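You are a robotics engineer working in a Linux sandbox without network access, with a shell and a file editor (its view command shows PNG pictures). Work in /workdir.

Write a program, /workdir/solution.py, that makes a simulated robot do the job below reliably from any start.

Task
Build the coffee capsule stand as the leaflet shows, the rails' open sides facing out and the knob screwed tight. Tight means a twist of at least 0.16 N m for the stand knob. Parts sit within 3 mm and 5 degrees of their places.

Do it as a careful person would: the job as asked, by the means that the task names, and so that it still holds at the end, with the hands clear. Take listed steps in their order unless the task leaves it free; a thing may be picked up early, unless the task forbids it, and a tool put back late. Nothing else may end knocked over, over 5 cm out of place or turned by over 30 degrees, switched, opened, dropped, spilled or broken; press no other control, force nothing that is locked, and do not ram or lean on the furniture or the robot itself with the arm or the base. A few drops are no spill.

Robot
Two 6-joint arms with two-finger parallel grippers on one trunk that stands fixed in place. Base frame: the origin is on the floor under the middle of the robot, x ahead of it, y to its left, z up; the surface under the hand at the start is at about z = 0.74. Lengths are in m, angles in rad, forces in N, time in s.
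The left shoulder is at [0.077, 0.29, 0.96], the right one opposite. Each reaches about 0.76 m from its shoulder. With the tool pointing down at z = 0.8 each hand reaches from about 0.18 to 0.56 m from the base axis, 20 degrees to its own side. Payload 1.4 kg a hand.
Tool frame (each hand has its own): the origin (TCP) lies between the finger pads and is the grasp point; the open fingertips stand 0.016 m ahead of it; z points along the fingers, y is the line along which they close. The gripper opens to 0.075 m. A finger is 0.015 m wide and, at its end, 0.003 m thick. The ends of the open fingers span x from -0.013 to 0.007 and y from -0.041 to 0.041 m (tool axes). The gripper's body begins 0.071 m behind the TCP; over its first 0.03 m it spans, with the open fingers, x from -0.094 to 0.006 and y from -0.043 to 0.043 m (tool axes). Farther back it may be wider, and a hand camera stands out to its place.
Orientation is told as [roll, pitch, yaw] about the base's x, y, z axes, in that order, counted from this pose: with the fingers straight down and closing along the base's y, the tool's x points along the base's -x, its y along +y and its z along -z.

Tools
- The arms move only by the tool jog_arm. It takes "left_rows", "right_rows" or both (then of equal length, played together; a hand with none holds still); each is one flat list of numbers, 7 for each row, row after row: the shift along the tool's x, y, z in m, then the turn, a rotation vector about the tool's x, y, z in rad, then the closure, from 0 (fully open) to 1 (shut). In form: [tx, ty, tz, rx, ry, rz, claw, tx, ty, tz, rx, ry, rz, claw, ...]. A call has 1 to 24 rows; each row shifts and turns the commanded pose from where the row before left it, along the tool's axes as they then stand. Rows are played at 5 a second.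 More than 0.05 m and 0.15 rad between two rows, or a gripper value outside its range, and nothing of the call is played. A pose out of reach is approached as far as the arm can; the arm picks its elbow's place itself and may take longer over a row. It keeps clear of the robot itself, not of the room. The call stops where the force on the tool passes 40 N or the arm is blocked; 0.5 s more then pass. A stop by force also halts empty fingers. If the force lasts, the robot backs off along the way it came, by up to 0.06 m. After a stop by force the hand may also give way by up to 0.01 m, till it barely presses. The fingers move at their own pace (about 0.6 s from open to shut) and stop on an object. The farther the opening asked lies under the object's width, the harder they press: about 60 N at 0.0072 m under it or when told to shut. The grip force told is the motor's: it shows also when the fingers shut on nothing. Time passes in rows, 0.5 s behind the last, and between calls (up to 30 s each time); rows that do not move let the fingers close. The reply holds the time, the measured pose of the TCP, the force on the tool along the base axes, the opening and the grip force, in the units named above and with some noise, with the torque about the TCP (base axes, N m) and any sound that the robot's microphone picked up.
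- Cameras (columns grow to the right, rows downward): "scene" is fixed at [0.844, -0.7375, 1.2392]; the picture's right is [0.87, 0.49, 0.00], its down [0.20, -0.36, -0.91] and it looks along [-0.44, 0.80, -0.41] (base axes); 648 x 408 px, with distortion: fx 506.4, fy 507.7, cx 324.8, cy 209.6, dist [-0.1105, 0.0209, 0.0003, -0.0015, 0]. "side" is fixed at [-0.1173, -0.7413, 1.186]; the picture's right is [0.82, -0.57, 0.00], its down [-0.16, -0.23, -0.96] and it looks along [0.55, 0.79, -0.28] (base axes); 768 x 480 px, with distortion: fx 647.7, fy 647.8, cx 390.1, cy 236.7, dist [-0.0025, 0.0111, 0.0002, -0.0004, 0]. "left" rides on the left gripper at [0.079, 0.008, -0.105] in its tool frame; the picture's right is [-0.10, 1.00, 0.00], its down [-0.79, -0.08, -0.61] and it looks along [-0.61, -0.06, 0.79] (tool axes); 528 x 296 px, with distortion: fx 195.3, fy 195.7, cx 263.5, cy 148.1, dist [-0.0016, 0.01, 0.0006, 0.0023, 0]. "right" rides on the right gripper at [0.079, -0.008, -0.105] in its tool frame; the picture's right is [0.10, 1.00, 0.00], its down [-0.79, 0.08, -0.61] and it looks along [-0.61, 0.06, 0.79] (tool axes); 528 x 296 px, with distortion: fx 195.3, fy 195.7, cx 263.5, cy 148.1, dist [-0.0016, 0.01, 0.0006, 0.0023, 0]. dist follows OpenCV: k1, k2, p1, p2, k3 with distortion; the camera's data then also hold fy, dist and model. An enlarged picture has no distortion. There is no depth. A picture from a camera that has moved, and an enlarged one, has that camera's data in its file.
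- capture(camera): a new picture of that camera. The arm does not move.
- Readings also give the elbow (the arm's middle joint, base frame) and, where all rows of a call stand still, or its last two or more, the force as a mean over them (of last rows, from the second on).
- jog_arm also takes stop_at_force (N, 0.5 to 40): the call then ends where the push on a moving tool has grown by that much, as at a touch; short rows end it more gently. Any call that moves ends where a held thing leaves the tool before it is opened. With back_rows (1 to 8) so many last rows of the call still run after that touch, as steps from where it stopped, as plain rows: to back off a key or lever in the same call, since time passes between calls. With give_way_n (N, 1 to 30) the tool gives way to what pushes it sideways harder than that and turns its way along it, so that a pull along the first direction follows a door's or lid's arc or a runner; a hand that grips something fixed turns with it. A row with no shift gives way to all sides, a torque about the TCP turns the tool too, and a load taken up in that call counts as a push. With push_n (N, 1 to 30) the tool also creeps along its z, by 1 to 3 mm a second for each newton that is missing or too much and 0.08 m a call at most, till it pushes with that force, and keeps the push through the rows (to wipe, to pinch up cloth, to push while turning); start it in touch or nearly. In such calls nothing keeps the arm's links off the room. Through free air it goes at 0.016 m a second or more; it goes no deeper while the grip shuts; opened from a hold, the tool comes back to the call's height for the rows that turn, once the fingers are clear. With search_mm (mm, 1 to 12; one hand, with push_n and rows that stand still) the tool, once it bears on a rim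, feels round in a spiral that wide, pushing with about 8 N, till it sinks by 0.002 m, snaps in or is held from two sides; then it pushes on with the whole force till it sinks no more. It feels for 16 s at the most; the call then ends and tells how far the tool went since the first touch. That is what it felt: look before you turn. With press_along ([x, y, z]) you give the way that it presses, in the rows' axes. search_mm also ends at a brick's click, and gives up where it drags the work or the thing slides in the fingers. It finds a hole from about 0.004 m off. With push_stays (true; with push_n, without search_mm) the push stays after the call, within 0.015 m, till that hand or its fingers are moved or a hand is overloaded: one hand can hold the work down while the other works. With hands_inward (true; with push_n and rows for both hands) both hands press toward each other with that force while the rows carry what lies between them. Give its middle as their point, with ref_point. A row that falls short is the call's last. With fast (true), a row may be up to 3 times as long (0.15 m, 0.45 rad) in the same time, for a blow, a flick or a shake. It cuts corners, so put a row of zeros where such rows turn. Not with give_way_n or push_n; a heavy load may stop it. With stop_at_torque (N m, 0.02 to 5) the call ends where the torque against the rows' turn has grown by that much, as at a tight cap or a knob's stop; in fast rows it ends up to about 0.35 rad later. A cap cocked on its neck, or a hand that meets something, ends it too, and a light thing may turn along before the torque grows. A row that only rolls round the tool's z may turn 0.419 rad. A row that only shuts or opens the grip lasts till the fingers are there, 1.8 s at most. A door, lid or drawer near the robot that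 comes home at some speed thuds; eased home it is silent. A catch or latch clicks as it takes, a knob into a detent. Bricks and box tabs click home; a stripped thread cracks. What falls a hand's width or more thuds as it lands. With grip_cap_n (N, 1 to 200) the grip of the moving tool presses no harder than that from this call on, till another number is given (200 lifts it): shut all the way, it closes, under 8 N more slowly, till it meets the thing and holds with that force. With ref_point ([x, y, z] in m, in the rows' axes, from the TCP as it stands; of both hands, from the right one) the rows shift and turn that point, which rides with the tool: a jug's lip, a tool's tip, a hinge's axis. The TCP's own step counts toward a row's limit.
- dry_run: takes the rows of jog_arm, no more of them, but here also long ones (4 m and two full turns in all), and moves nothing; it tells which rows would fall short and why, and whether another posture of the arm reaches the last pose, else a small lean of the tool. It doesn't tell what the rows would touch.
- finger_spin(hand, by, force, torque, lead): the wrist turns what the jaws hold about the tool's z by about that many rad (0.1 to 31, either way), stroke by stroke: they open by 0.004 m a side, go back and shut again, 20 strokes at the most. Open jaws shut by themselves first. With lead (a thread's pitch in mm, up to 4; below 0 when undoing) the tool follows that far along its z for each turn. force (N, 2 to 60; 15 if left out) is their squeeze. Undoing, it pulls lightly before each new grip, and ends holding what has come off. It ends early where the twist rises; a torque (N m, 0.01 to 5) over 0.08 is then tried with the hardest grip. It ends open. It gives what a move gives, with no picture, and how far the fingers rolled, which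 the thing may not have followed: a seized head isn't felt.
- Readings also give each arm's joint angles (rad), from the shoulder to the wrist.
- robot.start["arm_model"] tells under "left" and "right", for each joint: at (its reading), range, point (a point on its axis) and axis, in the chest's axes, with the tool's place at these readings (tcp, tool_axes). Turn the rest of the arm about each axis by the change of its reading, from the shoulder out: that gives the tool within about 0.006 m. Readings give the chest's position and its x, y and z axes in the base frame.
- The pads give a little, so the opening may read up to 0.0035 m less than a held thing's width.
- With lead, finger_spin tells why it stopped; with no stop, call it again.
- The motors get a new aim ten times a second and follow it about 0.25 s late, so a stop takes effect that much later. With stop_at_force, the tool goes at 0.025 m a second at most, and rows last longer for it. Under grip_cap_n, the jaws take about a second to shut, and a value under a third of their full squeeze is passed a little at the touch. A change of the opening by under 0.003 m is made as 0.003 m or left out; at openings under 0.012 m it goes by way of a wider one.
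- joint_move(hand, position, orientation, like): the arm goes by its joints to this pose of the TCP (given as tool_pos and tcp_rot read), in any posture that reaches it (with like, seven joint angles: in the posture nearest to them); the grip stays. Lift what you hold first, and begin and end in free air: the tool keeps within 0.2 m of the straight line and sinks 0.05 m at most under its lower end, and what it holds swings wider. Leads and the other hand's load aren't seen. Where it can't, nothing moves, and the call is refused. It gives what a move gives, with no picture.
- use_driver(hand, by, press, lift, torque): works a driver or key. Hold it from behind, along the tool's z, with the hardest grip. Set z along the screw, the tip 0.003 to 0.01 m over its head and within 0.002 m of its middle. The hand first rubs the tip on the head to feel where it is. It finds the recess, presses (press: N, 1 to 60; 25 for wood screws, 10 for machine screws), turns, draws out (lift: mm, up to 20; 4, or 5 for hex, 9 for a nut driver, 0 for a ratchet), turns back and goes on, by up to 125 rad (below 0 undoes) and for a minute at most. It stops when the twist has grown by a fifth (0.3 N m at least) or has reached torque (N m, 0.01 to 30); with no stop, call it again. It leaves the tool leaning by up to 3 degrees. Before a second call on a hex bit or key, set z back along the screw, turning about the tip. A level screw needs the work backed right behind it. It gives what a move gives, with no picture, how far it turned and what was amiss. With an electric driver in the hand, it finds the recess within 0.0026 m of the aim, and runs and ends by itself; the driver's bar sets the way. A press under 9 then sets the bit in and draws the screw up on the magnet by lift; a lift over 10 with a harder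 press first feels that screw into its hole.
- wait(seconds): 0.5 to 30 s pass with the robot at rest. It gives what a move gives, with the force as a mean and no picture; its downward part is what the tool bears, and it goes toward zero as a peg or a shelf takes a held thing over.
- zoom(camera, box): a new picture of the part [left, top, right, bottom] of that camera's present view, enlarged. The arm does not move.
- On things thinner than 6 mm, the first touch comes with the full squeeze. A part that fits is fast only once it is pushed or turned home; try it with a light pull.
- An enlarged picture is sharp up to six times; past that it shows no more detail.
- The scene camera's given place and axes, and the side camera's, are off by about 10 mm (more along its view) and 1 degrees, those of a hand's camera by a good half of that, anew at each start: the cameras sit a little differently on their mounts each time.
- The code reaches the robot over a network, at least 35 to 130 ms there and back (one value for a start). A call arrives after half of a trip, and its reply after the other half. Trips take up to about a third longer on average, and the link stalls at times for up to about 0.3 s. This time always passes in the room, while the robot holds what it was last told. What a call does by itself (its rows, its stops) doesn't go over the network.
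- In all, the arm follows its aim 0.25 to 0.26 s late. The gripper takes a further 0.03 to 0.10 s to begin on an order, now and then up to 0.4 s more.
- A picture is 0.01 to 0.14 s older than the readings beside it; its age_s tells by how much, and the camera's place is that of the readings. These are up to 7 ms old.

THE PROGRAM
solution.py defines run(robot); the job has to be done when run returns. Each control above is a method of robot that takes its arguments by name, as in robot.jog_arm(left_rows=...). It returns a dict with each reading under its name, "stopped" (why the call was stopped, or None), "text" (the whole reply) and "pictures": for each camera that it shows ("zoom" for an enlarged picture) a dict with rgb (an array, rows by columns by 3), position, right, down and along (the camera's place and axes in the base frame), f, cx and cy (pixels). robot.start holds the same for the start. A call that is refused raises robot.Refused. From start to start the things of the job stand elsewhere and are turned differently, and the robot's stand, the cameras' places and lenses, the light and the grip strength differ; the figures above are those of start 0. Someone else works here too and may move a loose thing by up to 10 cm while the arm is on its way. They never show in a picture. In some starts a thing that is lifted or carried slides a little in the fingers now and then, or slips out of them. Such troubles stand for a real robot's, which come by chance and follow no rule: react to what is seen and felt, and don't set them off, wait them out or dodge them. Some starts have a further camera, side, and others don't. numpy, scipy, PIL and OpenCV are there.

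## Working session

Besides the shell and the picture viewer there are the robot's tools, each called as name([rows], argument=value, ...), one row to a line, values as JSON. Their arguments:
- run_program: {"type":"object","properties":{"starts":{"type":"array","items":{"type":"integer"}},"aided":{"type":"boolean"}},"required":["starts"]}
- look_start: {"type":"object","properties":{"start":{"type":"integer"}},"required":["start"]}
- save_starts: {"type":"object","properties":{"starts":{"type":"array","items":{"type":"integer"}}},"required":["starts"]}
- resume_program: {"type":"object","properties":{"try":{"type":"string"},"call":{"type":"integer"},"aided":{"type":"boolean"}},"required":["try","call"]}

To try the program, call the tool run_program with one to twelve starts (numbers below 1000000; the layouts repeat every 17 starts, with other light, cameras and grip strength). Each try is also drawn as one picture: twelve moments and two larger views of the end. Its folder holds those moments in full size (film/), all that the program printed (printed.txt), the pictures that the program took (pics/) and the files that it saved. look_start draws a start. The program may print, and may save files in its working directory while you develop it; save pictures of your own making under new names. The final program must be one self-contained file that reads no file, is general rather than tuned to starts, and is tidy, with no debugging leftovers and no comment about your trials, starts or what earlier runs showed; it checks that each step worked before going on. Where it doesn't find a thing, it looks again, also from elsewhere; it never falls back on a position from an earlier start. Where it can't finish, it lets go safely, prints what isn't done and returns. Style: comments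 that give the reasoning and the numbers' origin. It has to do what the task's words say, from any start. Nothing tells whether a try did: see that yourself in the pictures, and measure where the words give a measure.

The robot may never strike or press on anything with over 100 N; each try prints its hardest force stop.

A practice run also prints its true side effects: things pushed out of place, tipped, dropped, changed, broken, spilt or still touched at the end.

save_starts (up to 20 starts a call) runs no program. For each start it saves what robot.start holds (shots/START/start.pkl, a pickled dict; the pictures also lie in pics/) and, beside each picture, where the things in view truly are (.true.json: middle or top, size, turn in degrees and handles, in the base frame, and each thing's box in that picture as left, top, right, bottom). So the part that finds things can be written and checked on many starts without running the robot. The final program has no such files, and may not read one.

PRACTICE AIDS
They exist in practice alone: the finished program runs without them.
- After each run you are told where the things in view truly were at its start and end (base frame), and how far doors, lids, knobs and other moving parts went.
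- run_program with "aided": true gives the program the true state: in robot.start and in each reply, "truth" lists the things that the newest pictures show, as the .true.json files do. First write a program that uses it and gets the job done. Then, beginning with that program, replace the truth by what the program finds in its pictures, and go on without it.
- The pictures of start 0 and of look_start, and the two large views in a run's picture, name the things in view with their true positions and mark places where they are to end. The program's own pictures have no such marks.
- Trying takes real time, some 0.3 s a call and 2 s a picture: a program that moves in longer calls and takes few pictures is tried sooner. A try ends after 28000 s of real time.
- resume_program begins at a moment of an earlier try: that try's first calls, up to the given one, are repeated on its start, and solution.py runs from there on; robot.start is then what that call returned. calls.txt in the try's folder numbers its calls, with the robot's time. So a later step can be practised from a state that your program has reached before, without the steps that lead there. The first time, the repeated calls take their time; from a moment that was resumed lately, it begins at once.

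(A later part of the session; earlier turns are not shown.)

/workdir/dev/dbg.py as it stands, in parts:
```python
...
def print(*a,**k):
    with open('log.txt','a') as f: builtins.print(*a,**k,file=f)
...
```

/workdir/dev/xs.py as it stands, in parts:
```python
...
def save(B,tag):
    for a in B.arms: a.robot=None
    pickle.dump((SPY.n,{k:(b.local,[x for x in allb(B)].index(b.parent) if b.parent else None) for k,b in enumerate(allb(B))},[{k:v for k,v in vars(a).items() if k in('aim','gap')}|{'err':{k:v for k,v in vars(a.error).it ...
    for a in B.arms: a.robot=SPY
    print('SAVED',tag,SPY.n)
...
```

run_program(starts=[325,326,327,328,329])

```text
start 325: the program ran to its end; ended at 891 s after 745 calls; force stops 0; side effects: none; picture: runs/041_start325/film.png
truly, at the start (base frame, m): thrust bearing middle [0.34, -0.196, 0.756], turned 88.0 degrees; black stand disc middle [0.351, 0.08, 0.764], turned 125.0 degrees; capsule rail middle [0.528, -0.17, 0.821], turned -90.0 degrees; capsule rail middle [0.528, -0.27, 0.821], turned -90.0 degrees; capsule rail middle [0.428, -0.17, 0.821], turned -90.0 degrees; capsule rail middle [0.428, -0.27, 0.821], turned -90.0 degrees; cream stand disc middle [0.516, 0.296, 0.764], turned 145.0 degrees; stand knob middle [0.407, -0.069, 0.763], turned 50.0 degrees; green work board middle [0.48, 0.0, 0.752], turned -90.0 degrees; capsule stand foot middle [0.51, 0.0, 0.845], turned -90.0 degrees; letter box door of flat 8 middle [0.342, -0.596, 1.007], turned to 0.0 degrees (shut 0.0, open 88.0); letter flap of flat 8 middle [0.342, -0.596, 1.04], turned to -0.0 degrees (shut 0.0, open 80.0); letter box lock of flat 8 middle [0.242, -0.61, 0.99], turned to 0.0 degrees (shut 0.0, open 90.0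); letter box door of flat 6 middle [0.342, -0.596, 1.132], turned to 0.0 degrees (shut 0.0, open 88.0); letter flap of flat 6 middle [0.342, -0.596, 1.165], turned to -0.0 degrees (shut 0.0, open 80.0); letter box lock of flat 7 middle [0.512, -0.61, 0.99], turned to 0.0 degrees (shut 0.0, open 90.0)
truly, at the end (base frame, m): thrust bearing middle [0.51, 0.0, 0.772], turned 125.0 degrees; black stand disc middle [0.51, 0.0, 0.789], turned -100.0 degrees; capsule rail middle [0.517, 0.041, 0.845], turned 171.0 degrees; capsule rail middle [0.503, -0.041, 0.845], turned -10.0 degrees; capsule rail middle [0.551, -0.007, 0.845], turned 81.0 degrees; capsule rail middle [0.469, 0.007, 0.845], turned -101.0 degrees; cream stand disc middle [0.51, -0.001, 0.915], turned 80.0 degrees; stand knob middle [0.51, -0.001, 0.94], turned 69.0 degrees; letter box door of flat 8 middle [0.342, -0.596, 1.007], turned to 0.0 degrees (shut 0.0, open 88.0); letter flap of flat 8 middle [0.342, -0.596, 1.04], turned to -0.0 degrees (shut 0.0, open 80.0); letter box lock of flat 8 middle [0.242, -0.61, 0.99], turned to 0.0 degrees (shut 0.0, open 90.0); letter box door of flat 6 middle [0.342, -0.596, 1.132], turned to 0.0 degrees (shut 0.0, open 88.0); letter box lock of flat 6 middle [0.242, -0.61, 1.115], turned to 0.0 degrees (shut 0.0, open 90.0); letter flap of flat 6 middle [0.342, -0.596, 1.165], turned to -0.0 degrees (shut 0.0, open 80.0); letter box lock of flat 7 middle [0.512, -0.61, 0.99], turned to 0.0 degrees (shut 0.0, open 90.0); letter box door of flat 7 middle [0.612, -0.596, 1.007], turned to 0.0 degrees (shut 0.0, open 88.0)
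truly, parts that move: letter box door of flat 8 turns from 0 (shut) to 88 (open) degrees: 0 at the start, 0 to 0 on the way, 0 at the end; letter flap of flat 8 turns from 0 (shut) to 80 (open) degrees: -0 at the start, -0 to -0 on the way, -0 at the end; letter box lock of flat 8 turns from 0 (shut) to 90 (open) degrees: 0 at the start, 0 to 0 on the way, 0 at the end; letter box door of flat 6 turns from 0 (shut) to 88 (open) degrees: 0 at the start, 0 to 0 on the way, 0 at the end; letter flap of flat 6 turns from 0 (shut) to 80 (open) degrees: -0 at the start, -0 to -0 on the way, -0 at the end; letter box lock of flat 7 turns from 0 (shut) to 90 (open) degrees: 0 at the start, 0 to 0 on the way, 0 at the end; letter box lock of flat 6 turns from 0 (shut) to 90 (open) degrees: 0 at the start, 0 to 0 on the way, 0 at the end; letter box door of flat 7 turns from 0 (shut) to 88 (open) degrees: 0 at the start, 0 to 0 on the way, 0 at the end
The stand is built; the knob took 0.29 N m.

start 326: the program ran to its end; ended at 758 s after 671 calls; force stops 0; side effects: none; picture: runs/041_start326/film.png
truly, at the start (base frame, m): thrust bearing middle [0.293, 0.039, 0.756], turned 18.0 degrees; black stand disc middle [0.312, 0.236, 0.764], turned -122.0 degrees; capsule rail middle [0.478, -0.17, 0.821], turned -90.0 degrees; capsule rail middle [0.478, -0.27, 0.821], turned -90.0 degrees; capsule rail middle [0.378, -0.17, 0.821], turned -90.0 degrees; capsule rail middle [0.378, -0.27, 0.821], turned -90.0 degrees; cream stand disc middle [0.579, 0.186, 0.764], turned -132.0 degrees; stand knob middle [0.368, -0.019, 0.763], turned 144.0 degrees; capsule stand foot middle [0.46, 0.0, 0.845], turned -90.0 degrees; green work board middle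 [0.43, 0.0, 0.752], turned -90.0 degrees; letter box door of flat 8 middle [0.292, -0.596, 1.007], turned to 0.0 degrees (shut 0.0, open 88.0); letter flap of flat 8 middle [0.292, -0.596, 1.04], turned to -0.0 degrees (shut 0.0, open 80.0); letter box door of flat 6 middle [0.292, -0.596, 1.132], turned to 0.0 degrees (shut 0.0, open 88.0); letter box lock of flat 7 middle [0.462, -0.61, 0.99], turned to 0.0 degrees (shut 0.0, open 90.0); letter box lock of flat 8 middle [0.192, -0.61, 0.99], turned to 0.0 degrees (shut 0.0, open 90.0); letter box lock of flat 5 middle [0.462, -0.61, 1.115], turned to 0.0 degrees (shut 0.0, open 90.0)
truly, at the end (base frame, m): thrust bearing middle [0.46, 0.0, 0.772], turned -16.0 degrees; black stand disc middle [0.46, 0.0, 0.789], turned -7.0 degrees; capsule rail middle [0.466, 0.041, 0.845], turned 171.0 degrees; capsule rail middle [0.455, -0.041, 0.845], turned -7.0 degrees; capsule rail middle [0.502, -0.005, 0.845], turned 83.0 degrees; capsule rail middle [0.419, 0.005, 0.845], turned -99.0 degrees; cream stand disc middle [0.46, 0.0, 0.915], turned 173.0 degrees; stand knob middle [0.46, 0.0, 0.94], turned 142.0 degrees; letter box door of flat 8 middle [0.292, -0.596, 1.007], turned to 0.0 degrees (shut 0.0, open 88.0); letter flap of flat 8 middle [0.292, -0.596, 1.04], turned to -0.0 degrees (shut 0.0, open 80.0); letter box lock of flat 8 middle [0.192, -0.61, 0.99], turned to 0.0 degrees (shut 0.0, open 90.0); letter box door of flat 6 middle [0.292, -0.596, 1.132], turned to 0.0 degrees (shut 0.0, open 88.0); letter box lock of flat 7 middle [0.462, -0.61, 0.99], turned to 0.0 degrees (shut 0.0, open 90.0); letter box lock of flat 5 middle [0.462, -0.61, 1.115], turned to 0.0 degrees (shut 0.0, open 90.0); letter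 box door of flat 7 middle [0.562, -0.596, 1.007], turned to 0.0 degrees (shut 0.0, open 88.0); letter flap of flat 7 middle [0.562, -0.596, 1.04], turned to -0.0 degrees (shut 0.0, open 80.0)
truly, parts that move: letter box door of flat 8 turns from 0 (shut) to 88 (open) degrees: 0 at the start, 0 to 0 on the way, 0 at the end; letter flap of flat 8 turns from 0 (shut) to 80 (open) degrees: -0 at the start, -0 to -0 on the way, -0 at the end; letter box door of flat 6 turns from 0 (shut) to 88 (open) degrees: 0 at the start, 0 to 0 on the way, 0 at the end; letter box lock of flat 7 turns from 0 (shut) to 90 (open) degrees: 0 at the start, 0 to 0 on the way, 0 at the end; letter box lock of flat 8 turns from 0 (shut) to 90 (open) degrees: 0 at the start, 0 to 0 on the way, 0 at the end; letter box lock of flat 5 turns from 0 (shut) to 90 (open) degrees: 0 at the start, 0 to 0 on the way, 0 at the end; letter box door of flat 7 turns from 0 (shut) to 88 (open) degrees: 0 at the start, 0 to 0 on the way, 0 at the end; letter flap of flat 7 turns from 0 (shut) to 80 (open) degrees: -0 at the start, -0 to -0 on the way, -0 at the end
The stand is built; the knob took 0.34 N m.

start 327: the program ran to its end; ended at 828 s after 688 calls; force stops 0; side effects: none; picture: runs/041_start327/film.png
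truly, at the start (base frame, m): thrust bearing middle [0.323, 0.048, 0.756], turned 29.0 degrees; black stand disc middle [0.335, 0.201, 0.764], turned 138.0 degrees; capsule rail middle [0.478, -0.27, 0.821], turned -90.0 degrees; capsule rail middle [0.478, -0.37, 0.821], turned -90.0 degrees; capsule rail middle [0.378, -0.27, 0.821], turned -90.0 degrees; capsule rail middle [0.378, -0.37, 0.821], turned -90.0 degrees; cream stand disc middle [0.511, 0.121, 0.764], turned 81.0 degrees; stand knob middle [0.345, -0.044, 0.763], turned 159.0 degrees; letter box lock of flat 8 middle [0.192, -0.71, 0.99], turned to 0.0 degrees (shut 0.0, open 90.0); letter box door of flat 8 middle [0.292, -0.696, 1.007], turned to 0.0 degrees (shut 0.0, open 88.0); letter flap of flat 8 middle [0.292, -0.696, 1.04], turned to -0.0 degrees (shut 0.0, open 80.0); letter box door of flat 6 middle [0.292, -0.696, 1.132], turned to 0.0 degrees (shut 0.0, open 88.0); letter box lock of flat 7 middle [0.462, -0.71, 0.99], turned to 0.0 degrees (shut 0.0, open 90.0); green work board middle [0.43, -0.1, 0.752], turned -90.0 degrees; capsule stand foot middle [0.46, -0.1, 0.845], turned -90.0 degrees; letter box lock of flat 5 middle [0.462, -0.71, 1.115], turned to 0.0 degrees (shut 0.0, open 90.0)
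truly, at the end (base frame, m): thrust bearing middle [0.461, -0.1, 0.772], turned -17.0 degrees; black stand disc middle [0.461, -0.1, 0.789], turned -109.0 degrees; capsule rail middle [0.475, -0.06, 0.845], turned 159.0 degrees; capsule rail middle [0.448, -0.139, 0.845], turned -19.0 degrees; capsule rail middle [0.5, -0.113, 0.845], turned 69.0 degrees; capsule rail middle [0.422, -0.086, 0.845], turned -111.0 degrees; cream stand disc middle [0.461, -0.1, 0.915], turned 71.0 degrees; stand knob middle [0.461, -0.1, 0.94], turned 162.0 degrees; letter box door of flat 8 middle [0.292, -0.696, 1.007], turned to 0.0 degrees (shut 0.0, open 88.0); letter flap of flat 8 middle [0.292, -0.696, 1.04], turned to -0.0 degrees (shut 0.0, open 80.0); letter box door of flat 6 middle [0.292, -0.696, 1.132], turned to 0.0 degrees (shut 0.0, open 88.0); letter box lock of flat 8 middle [0.192, -0.71, 0.99], turned to 0.0 degrees (shut 0.0, open 90.0); letter box lock of flat 7 middle [0.462, -0.71, 0.99], turned to 0.0 degrees (shut 0.0, open 90.0); letter box lock of flat 5 middle [0.462, -0.71, 1.115], turned to 0.0 degrees (shut 0.0, open 90.0); letter box door of flat 7 middle [0.562, -0.696, 1.007], turned to 0.0 degrees (shut 0.0, open 88.0); letter flap of flat 7 middle [0.562, -0.696, 1.04], turned to -0.0 degrees (shut 0.0, open 80.0)
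truly, parts that move: letter box lock of flat 8 turns from 0 (shut) to 90 (open) degrees: 0 at the start, 0 to 0 on the way, 0 at the end; letter box door of flat 8 turns from 0 (shut) to 88 (open) degrees: 0 at the start, 0 to 0 on the way, 0 at the end; letter flap of flat 8 turns from 0 (shut) to 80 (open) degrees: -0 at the start, -0 to -0 on the way, -0 at the end; letter box door of flat 6 turns from 0 (shut) to 88 (open) degrees: 0 at the start, 0 to 0 on the way, 0 at the end; letter box lock of flat 7 turns from 0 (shut) to 90 (open) degrees: 0 at the start, 0 to 0 on the way, 0 at the end; letter box lock of flat 5 turns from 0 (shut) to 90 (open) degrees: 0 at the start, 0 to 0 on the way, 0 at the end; letter box door of flat 7 turns from 0 (shut) to 88 (open) degrees: 0 at the start, 0 to 0 on the way, 0 at the end; letter flap of flat 7 turns from 0 (shut) to 80 (open) degrees: -0 at the start, -0 to -0 on the way, -0 at the end
The stand is built; the knob took 0.30 N m.

start 328: the program ran to its end; ended at 814 s after 692 calls; force stops 0; side effects: none; picture: runs/041_start328/film.png
truly, at the start (base frame, m): thrust bearing middle [0.265, 0.11, 0.754], turned 53.0 degrees; black stand disc middle [0.355, 0.326, 0.764], turned -123.0 degrees; capsule rail middle [0.478, -0.17, 0.821], turned -90.0 degrees; capsule rail middle [0.478, -0.27, 0.821], turned -90.0 degrees; capsule rail middle [0.378, -0.17, 0.821], turned -90.0 degrees; capsule rail middle [0.378, -0.27, 0.821], turned -90.0 degrees; cream stand disc middle [0.563, 0.188, 0.764], turned -116.0 degrees; stand knob middle [0.351, 0.084, 0.763], turned -80.0 degrees; capsule stand foot middle [0.46, 0.0, 0.845], turned -90.0 degrees; green work board middle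 [0.43, 0.0, 0.752], turned -90.0 degrees
truly, at the end (base frame, m): thrust bearing middle [0.46, 0.0, 0.772], turned -114.0 degrees; black stand disc middle [0.46, 0.001, 0.789], turned -97.0 degrees; capsule rail middle [0.466, 0.042, 0.845], turned 171.0 degrees; capsule rail middle [0.455, -0.041, 0.845], turned -7.0 degrees; capsule rail middle [0.502, -0.005, 0.845], turned 82.0 degrees; capsule rail middle [0.419, 0.006, 0.845], turned -99.0 degrees; cream stand disc middle [0.46, 0.001, 0.915], turned -97.0 degrees; stand knob middle [0.46, 0.001, 0.94], turned -77.0 degrees; letter box door of flat 8 middle [0.292, -0.596, 1.007], turned to 0.0 degrees (shut 0.0, open 88.0); letter flap of flat 8 middle [0.292, -0.596, 1.04], turned to -0.0 degrees (shut 0.0, open 80.0); letter box door of flat 6 middle [0.292, -0.596, 1.132], turned to 0.0 degrees (shut 0.0, open 88.0); letter box lock of flat 7 middle [0.462, -0.61, 0.99], turned to 0.0 degrees (shut 0.0, open 90.0); letter box door of flat 7 middle [0.562, -0.596, 1.007], turned to 0.0 degrees (shut 0.0, open 88.0); letter flap of flat 7 middle [0.562, -0.596, 1.04], turned to -0.0 degrees (shut 0.0, open 80.0); letter box door of flat 5 middle [0.562, -0.596, 1.132], turned to 0.0 degrees (shut 0.0, open 88.0); letter flap of flat 5 middle [0.562, -0.596, 1.165], turned to -0.0 degrees (shut 0.0, open 80.0)
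truly, parts that move: letter box door of flat 7 turns from 0 (shut) to 88 (open) degrees: 0 at the start, 0 to 0 on the way, 0 at the end; letter flap of flat 7 turns from 0 (shut) to 80 (open) degrees: -0 at the start, -0 to -0 on the way, -0 at the end; letter box door of flat 8 turns from 0 (shut) to 88 (open) degrees: 0 at the start, 0 to 0 on the way, 0 at the end; letter box lock of flat 7 turns from 0 (shut) to 90 (open) degrees: 0 at the start, 0 to 0 on the way, 0 at the end; letter flap of flat 8 turns from 0 (shut) to 80 (open) degrees: -0 at the start, -0 to -0 on the way, -0 at the end; letter box door of flat 6 turns from 0 (shut) to 88 (open) degrees: 0 at the start, 0 to 0 on the way, 0 at the end; letter box lock of flat 8 turns from 0 (shut) to 90 (open) degrees: 0 at the start, 0 to 0 on the way, 0 at the end; letter box lock of flat 5 turns from 0 (shut) to 90 (open) degrees: 0 at the start, 0 to 0 on the way, 0 at the end
Trying again: the cream disc is not where it should be.
The stand is built; the knob took 0.31 N m.

start 329: the program ran to its end; ended at 838 s after 690 calls; force stops 0; side effects: none; picture: runs/041_start329/film.png
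truly, at the start (base frame, m): thrust bearing middle [0.569, -0.179, 0.756], turned -73.0 degrees; black stand disc middle [0.322, 0.065, 0.764], turned 83.0 degrees; capsule rail middle [0.478, -0.27, 0.821], turned -90.0 degrees; capsule rail middle [0.478, -0.37, 0.821], turned -90.0 degrees; capsule rail middle [0.378, -0.27, 0.821], turned -90.0 degrees; capsule rail middle [0.378, -0.37, 0.821], turned -90.0 degrees; cream stand disc middle [0.531, 0.141, 0.764], turned 16.0 degrees; stand knob middle [0.346, -0.106, 0.763], turned 158.0 degrees; letter box lock of flat 8 middle [0.192, -0.71, 0.99], turned to 0.0 degrees (shut 0.0, open 90.0); letter box door of flat 8 middle [0.292, -0.696, 1.007], turned to 0.0 degrees (shut 0.0, open 88.0); letter flap of flat 8 middle [0.292, -0.696, 1.04], turned to -0.0 degrees (shut 0.0, open 80.0); letter box door of flat 6 middle [0.292, -0.696, 1.132], turned to 0.0 degrees (shut 0.0, open 88.0); letter flap of flat 6 middle [0.292, -0.696, 1.165], turned to -0.0 degrees (shut 0.0, open 80.0); green work board middle [0.43, -0.1, 0.752], turned -90.0 degrees; capsule stand foot middle [0.46, -0.1, 0.845], turned -90.0 degrees; letter box lock of flat 7 middle [0.462, -0.71, 0.99], turned to 0.0 degrees (shut 0.0, open 90.0)
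truly, at the end (base frame, m): thrust bearing middle [0.46, -0.1, 0.772], turned -44.0 degrees; black stand disc middle [0.461, -0.1, 0.789], turned 162.0 degrees; capsule rail middle [0.474, -0.061, 0.845], turned 161.0 degrees; capsule rail middle [0.448, -0.14, 0.845], turned -18.0 degrees; capsule rail middle [0.5, -0.113, 0.845], turned 72.0 degrees; capsule rail middle [0.421, -0.087, 0.845], turned -109.0 degrees; cream stand disc middle [0.461, -0.1, 0.915], turned -18.0 degrees; stand knob middle [0.461, -0.1, 0.94], turned 152.0 degrees; letter box door of flat 8 middle [0.292, -0.696, 1.007], turned to 0.0 degrees (shut 0.0, open 88.0); letter flap of flat 8 middle [0.292, -0.696, 1.04], turned to -0.0 degrees (shut 0.0, open 80.0); letter box door of flat 6 middle [0.292, -0.696, 1.132], turned to 0.0 degrees (shut 0.0, open 88.0); letter box lock of flat 8 middle [0.192, -0.71, 0.99], turned to 0.0 degrees (shut 0.0, open 90.0); letter flap of flat 6 middle [0.292, -0.696, 1.165], turned to -0.0 degrees (shut 0.0, open 80.0); letter box lock of flat 7 middle [0.462, -0.71, 0.99], turned to 0.0 degrees (shut 0.0, open 90.0); letter box lock of flat 5 middle [0.462, -0.71, 1.115], turned to 0.0 degrees (shut 0.0, open 90.0); letter box door of flat 7 middle [0.562, -0.696, 1.007], turned to 0.0 degrees (shut 0.0, open 88.0)
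truly, parts that move: letter box lock of flat 8 turns from 0 (shut) to 90 (open) degrees: 0 at the start, 0 to 0 on the way, 0 at the end; letter box door of flat 8 turns from 0 (shut) to 88 (open) degrees: 0 at the start, 0 to 0 on the way, 0 at the end; letter flap of flat 8 turns from 0 (shut) to 80 (open) degrees: -0 at the start, -0 to -0 on the way, -0 at the end; letter box door of flat 6 turns from 0 (shut) to 88 (open) degrees: 0 at the start, 0 to 0 on the way, 0 at the end; letter flap of flat 6 turns from 0 (shut) to 80 (open) degrees: -0 at the start, -0 to -0 on the way, -0 at the end; letter box lock of flat 7 turns from 0 (shut) to 90 (open) degrees: 0 at the start, 0 to 0 on the way, 0 at the end; letter box lock of flat 5 turns from 0 (shut) to 90 (open) degrees: 0 at the start, 0 to 0 on the way, 0 at the end; letter box lock of flat 3 turns from 0 (shut) to 90 (open) degrees: 0 at the start, 0 to 0 on the way, 0 at the end
The stand is built; the knob took 0.30 N m.
```

```bash
cd /workdir; cmp solution.py runs/041_start329/solution.py && echo "final file is the one tried"; mkdir -p v; python3 - <<'E'
from PIL import Image, ImageDraw
import glob
ds=sorted(glob.glob('runs/040_start*')+glob.glob('runs/041_start*'))
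W,H=400,250
m=Image.new('RGB',(W*5,H*4))
for i,d in enumerate(ds):
    f=sorted(glob.glob(d+'/film/*.png'))
    if i==0: print(f)
    im=Image.open(d+'/film.png').convert('RGB').crop((960,400,1280,600)).resize((W,H),Image.LANCZOS)
    ImageDraw.Draw(im).text((5,H-14),d[-3:],fill=(255,255,0))
    m.paste(im,(W*(i%5),H*(i//5)))
m.save('v/final_ends.png')
E
grep -H "" runs/04[01]_start*/printed.txt | cut -c1-150
```

```text
final file is the one tried
['runs/040_start313/film/00_0s.png', 'runs/040_start313/film/01_45s.png', 'runs/040_start313/film/02_83s.png', 'runs/040_start313/film/03_121s.png', 'runs/040_start313/film/04_155s.png', 'runs/040_start313/film/05_222s.png', 'runs/040_start313/film/06_277s.png', 'runs/040_start313/film/07_380s.png', 'runs/040_start313/film/08_473s.png', 'runs/040_start313/film/09_653s.png', 'runs/040_start313/film/10_764s.png', 'runs/040_start313/film/11_869s.png']
runs/040_start313/printed.txt:The stand is built; the knob took 0.30 N m.
runs/040_start314/printed.txt:The stand is built; the knob took 0.28 N m.
runs/040_start315/printed.txt:The stand is built; the knob took 0.30 N m.
runs/040_start316/printed.txt:The stand is built; the knob took 0.29 N m.
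runs/040_start317/printed.txt:The stand is built; the knob took 0.28 N m.
runs/040_start318/printed.txt:Trying again: the rail has slid too far in the fingers.
runs/040_start318/printed.txt:Trying again: the knob is not where it should be.
runs/040_start318/printed.txt:The stand is built; the knob took 0.29 N m.
runs/040_start319/printed.txt:The stand is built; the knob took 0.28 N m.
runs/040_start320/printed.txt:Trying again: the left arm stopped: stopped in row 5 (left hand): the held thing left the tool; the commanded pose is no
runs/040_start320/printed.txt:The stand is built; the knob took 0.26 N m.
runs/040_start321/printed.txt:The stand is built; the knob took 0.30 N m.
runs/040_start322/printed.txt:Trying again: the right arm stopped: stopped in row 6 (right hand): the held thing left the tool; the commanded pose is 
runs/040_start322/printed.txt:Trying again: the right arm stopped: stopped in row 4 (right hand): the held thing left the tool; the commanded pose is 
runs/040_start322/printed.txt:The stand is built; the knob took 0.29 N m.
runs/040_start323/printed.txt:Trying again: the bearing is not where it should be.
runs/040_start323/printed.txt:The stand is built; the knob took 0.30 N m.
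runs/040_start324/printed.txt:Trying again: the right arm stopped: stopped in row 6 (right hand): the held thing left the tool; the commanded pose is 
runs/040_start324/printed.txt:The stand is built; the knob took 0.31 N m.
runs/041_start325/printed.txt:The stand is built; the knob took 0.29 N m.
runs/041_start326/printed.txt:The stand is built; the knob took 0.34 N m.
runs/041_start327/printed.txt:The stand is built; the knob took 0.30 N m.
runs/041_start328/printed.txt:Trying again: the cream disc is not where it should be.
runs/041_start328/printed.txt:The stand is built; the knob took 0.31 N m.
runs/041_start329/printed.txt:The stand is built; the knob took 0.30 N m.
```

View /workdir/v/final_ends.png

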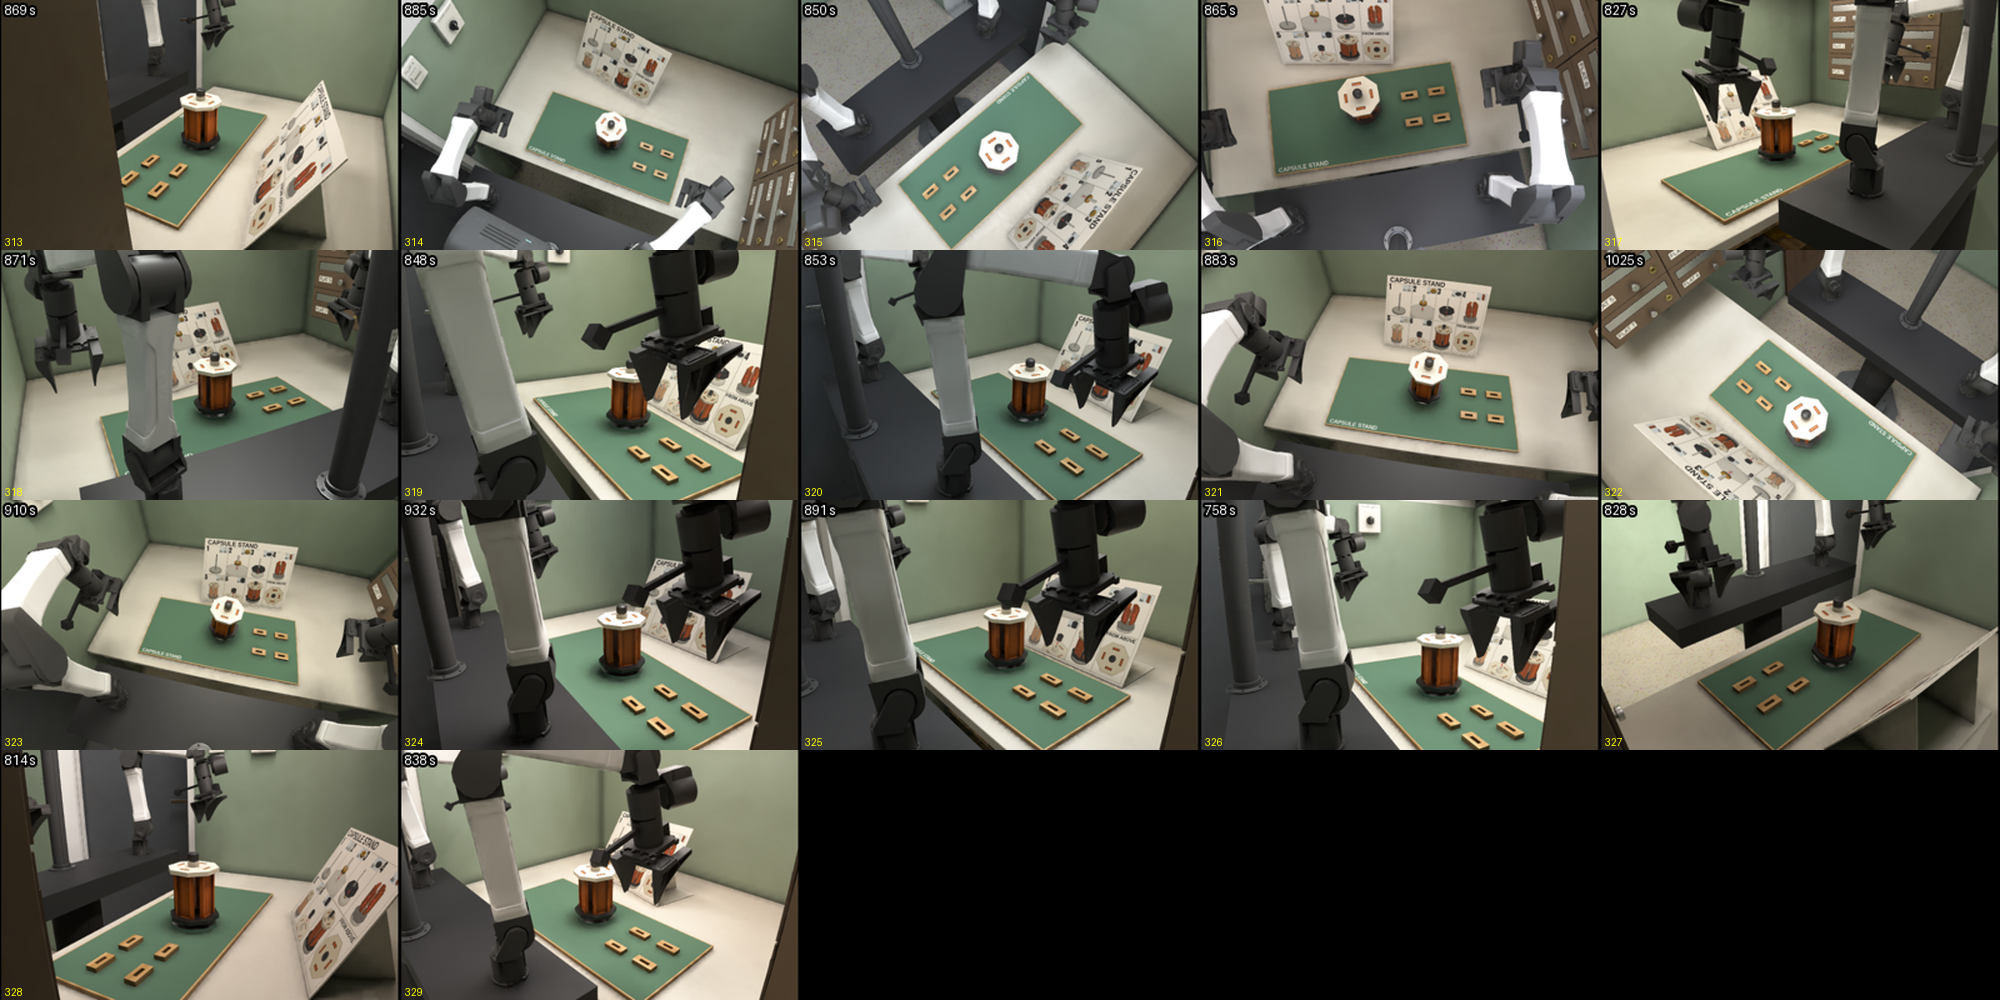

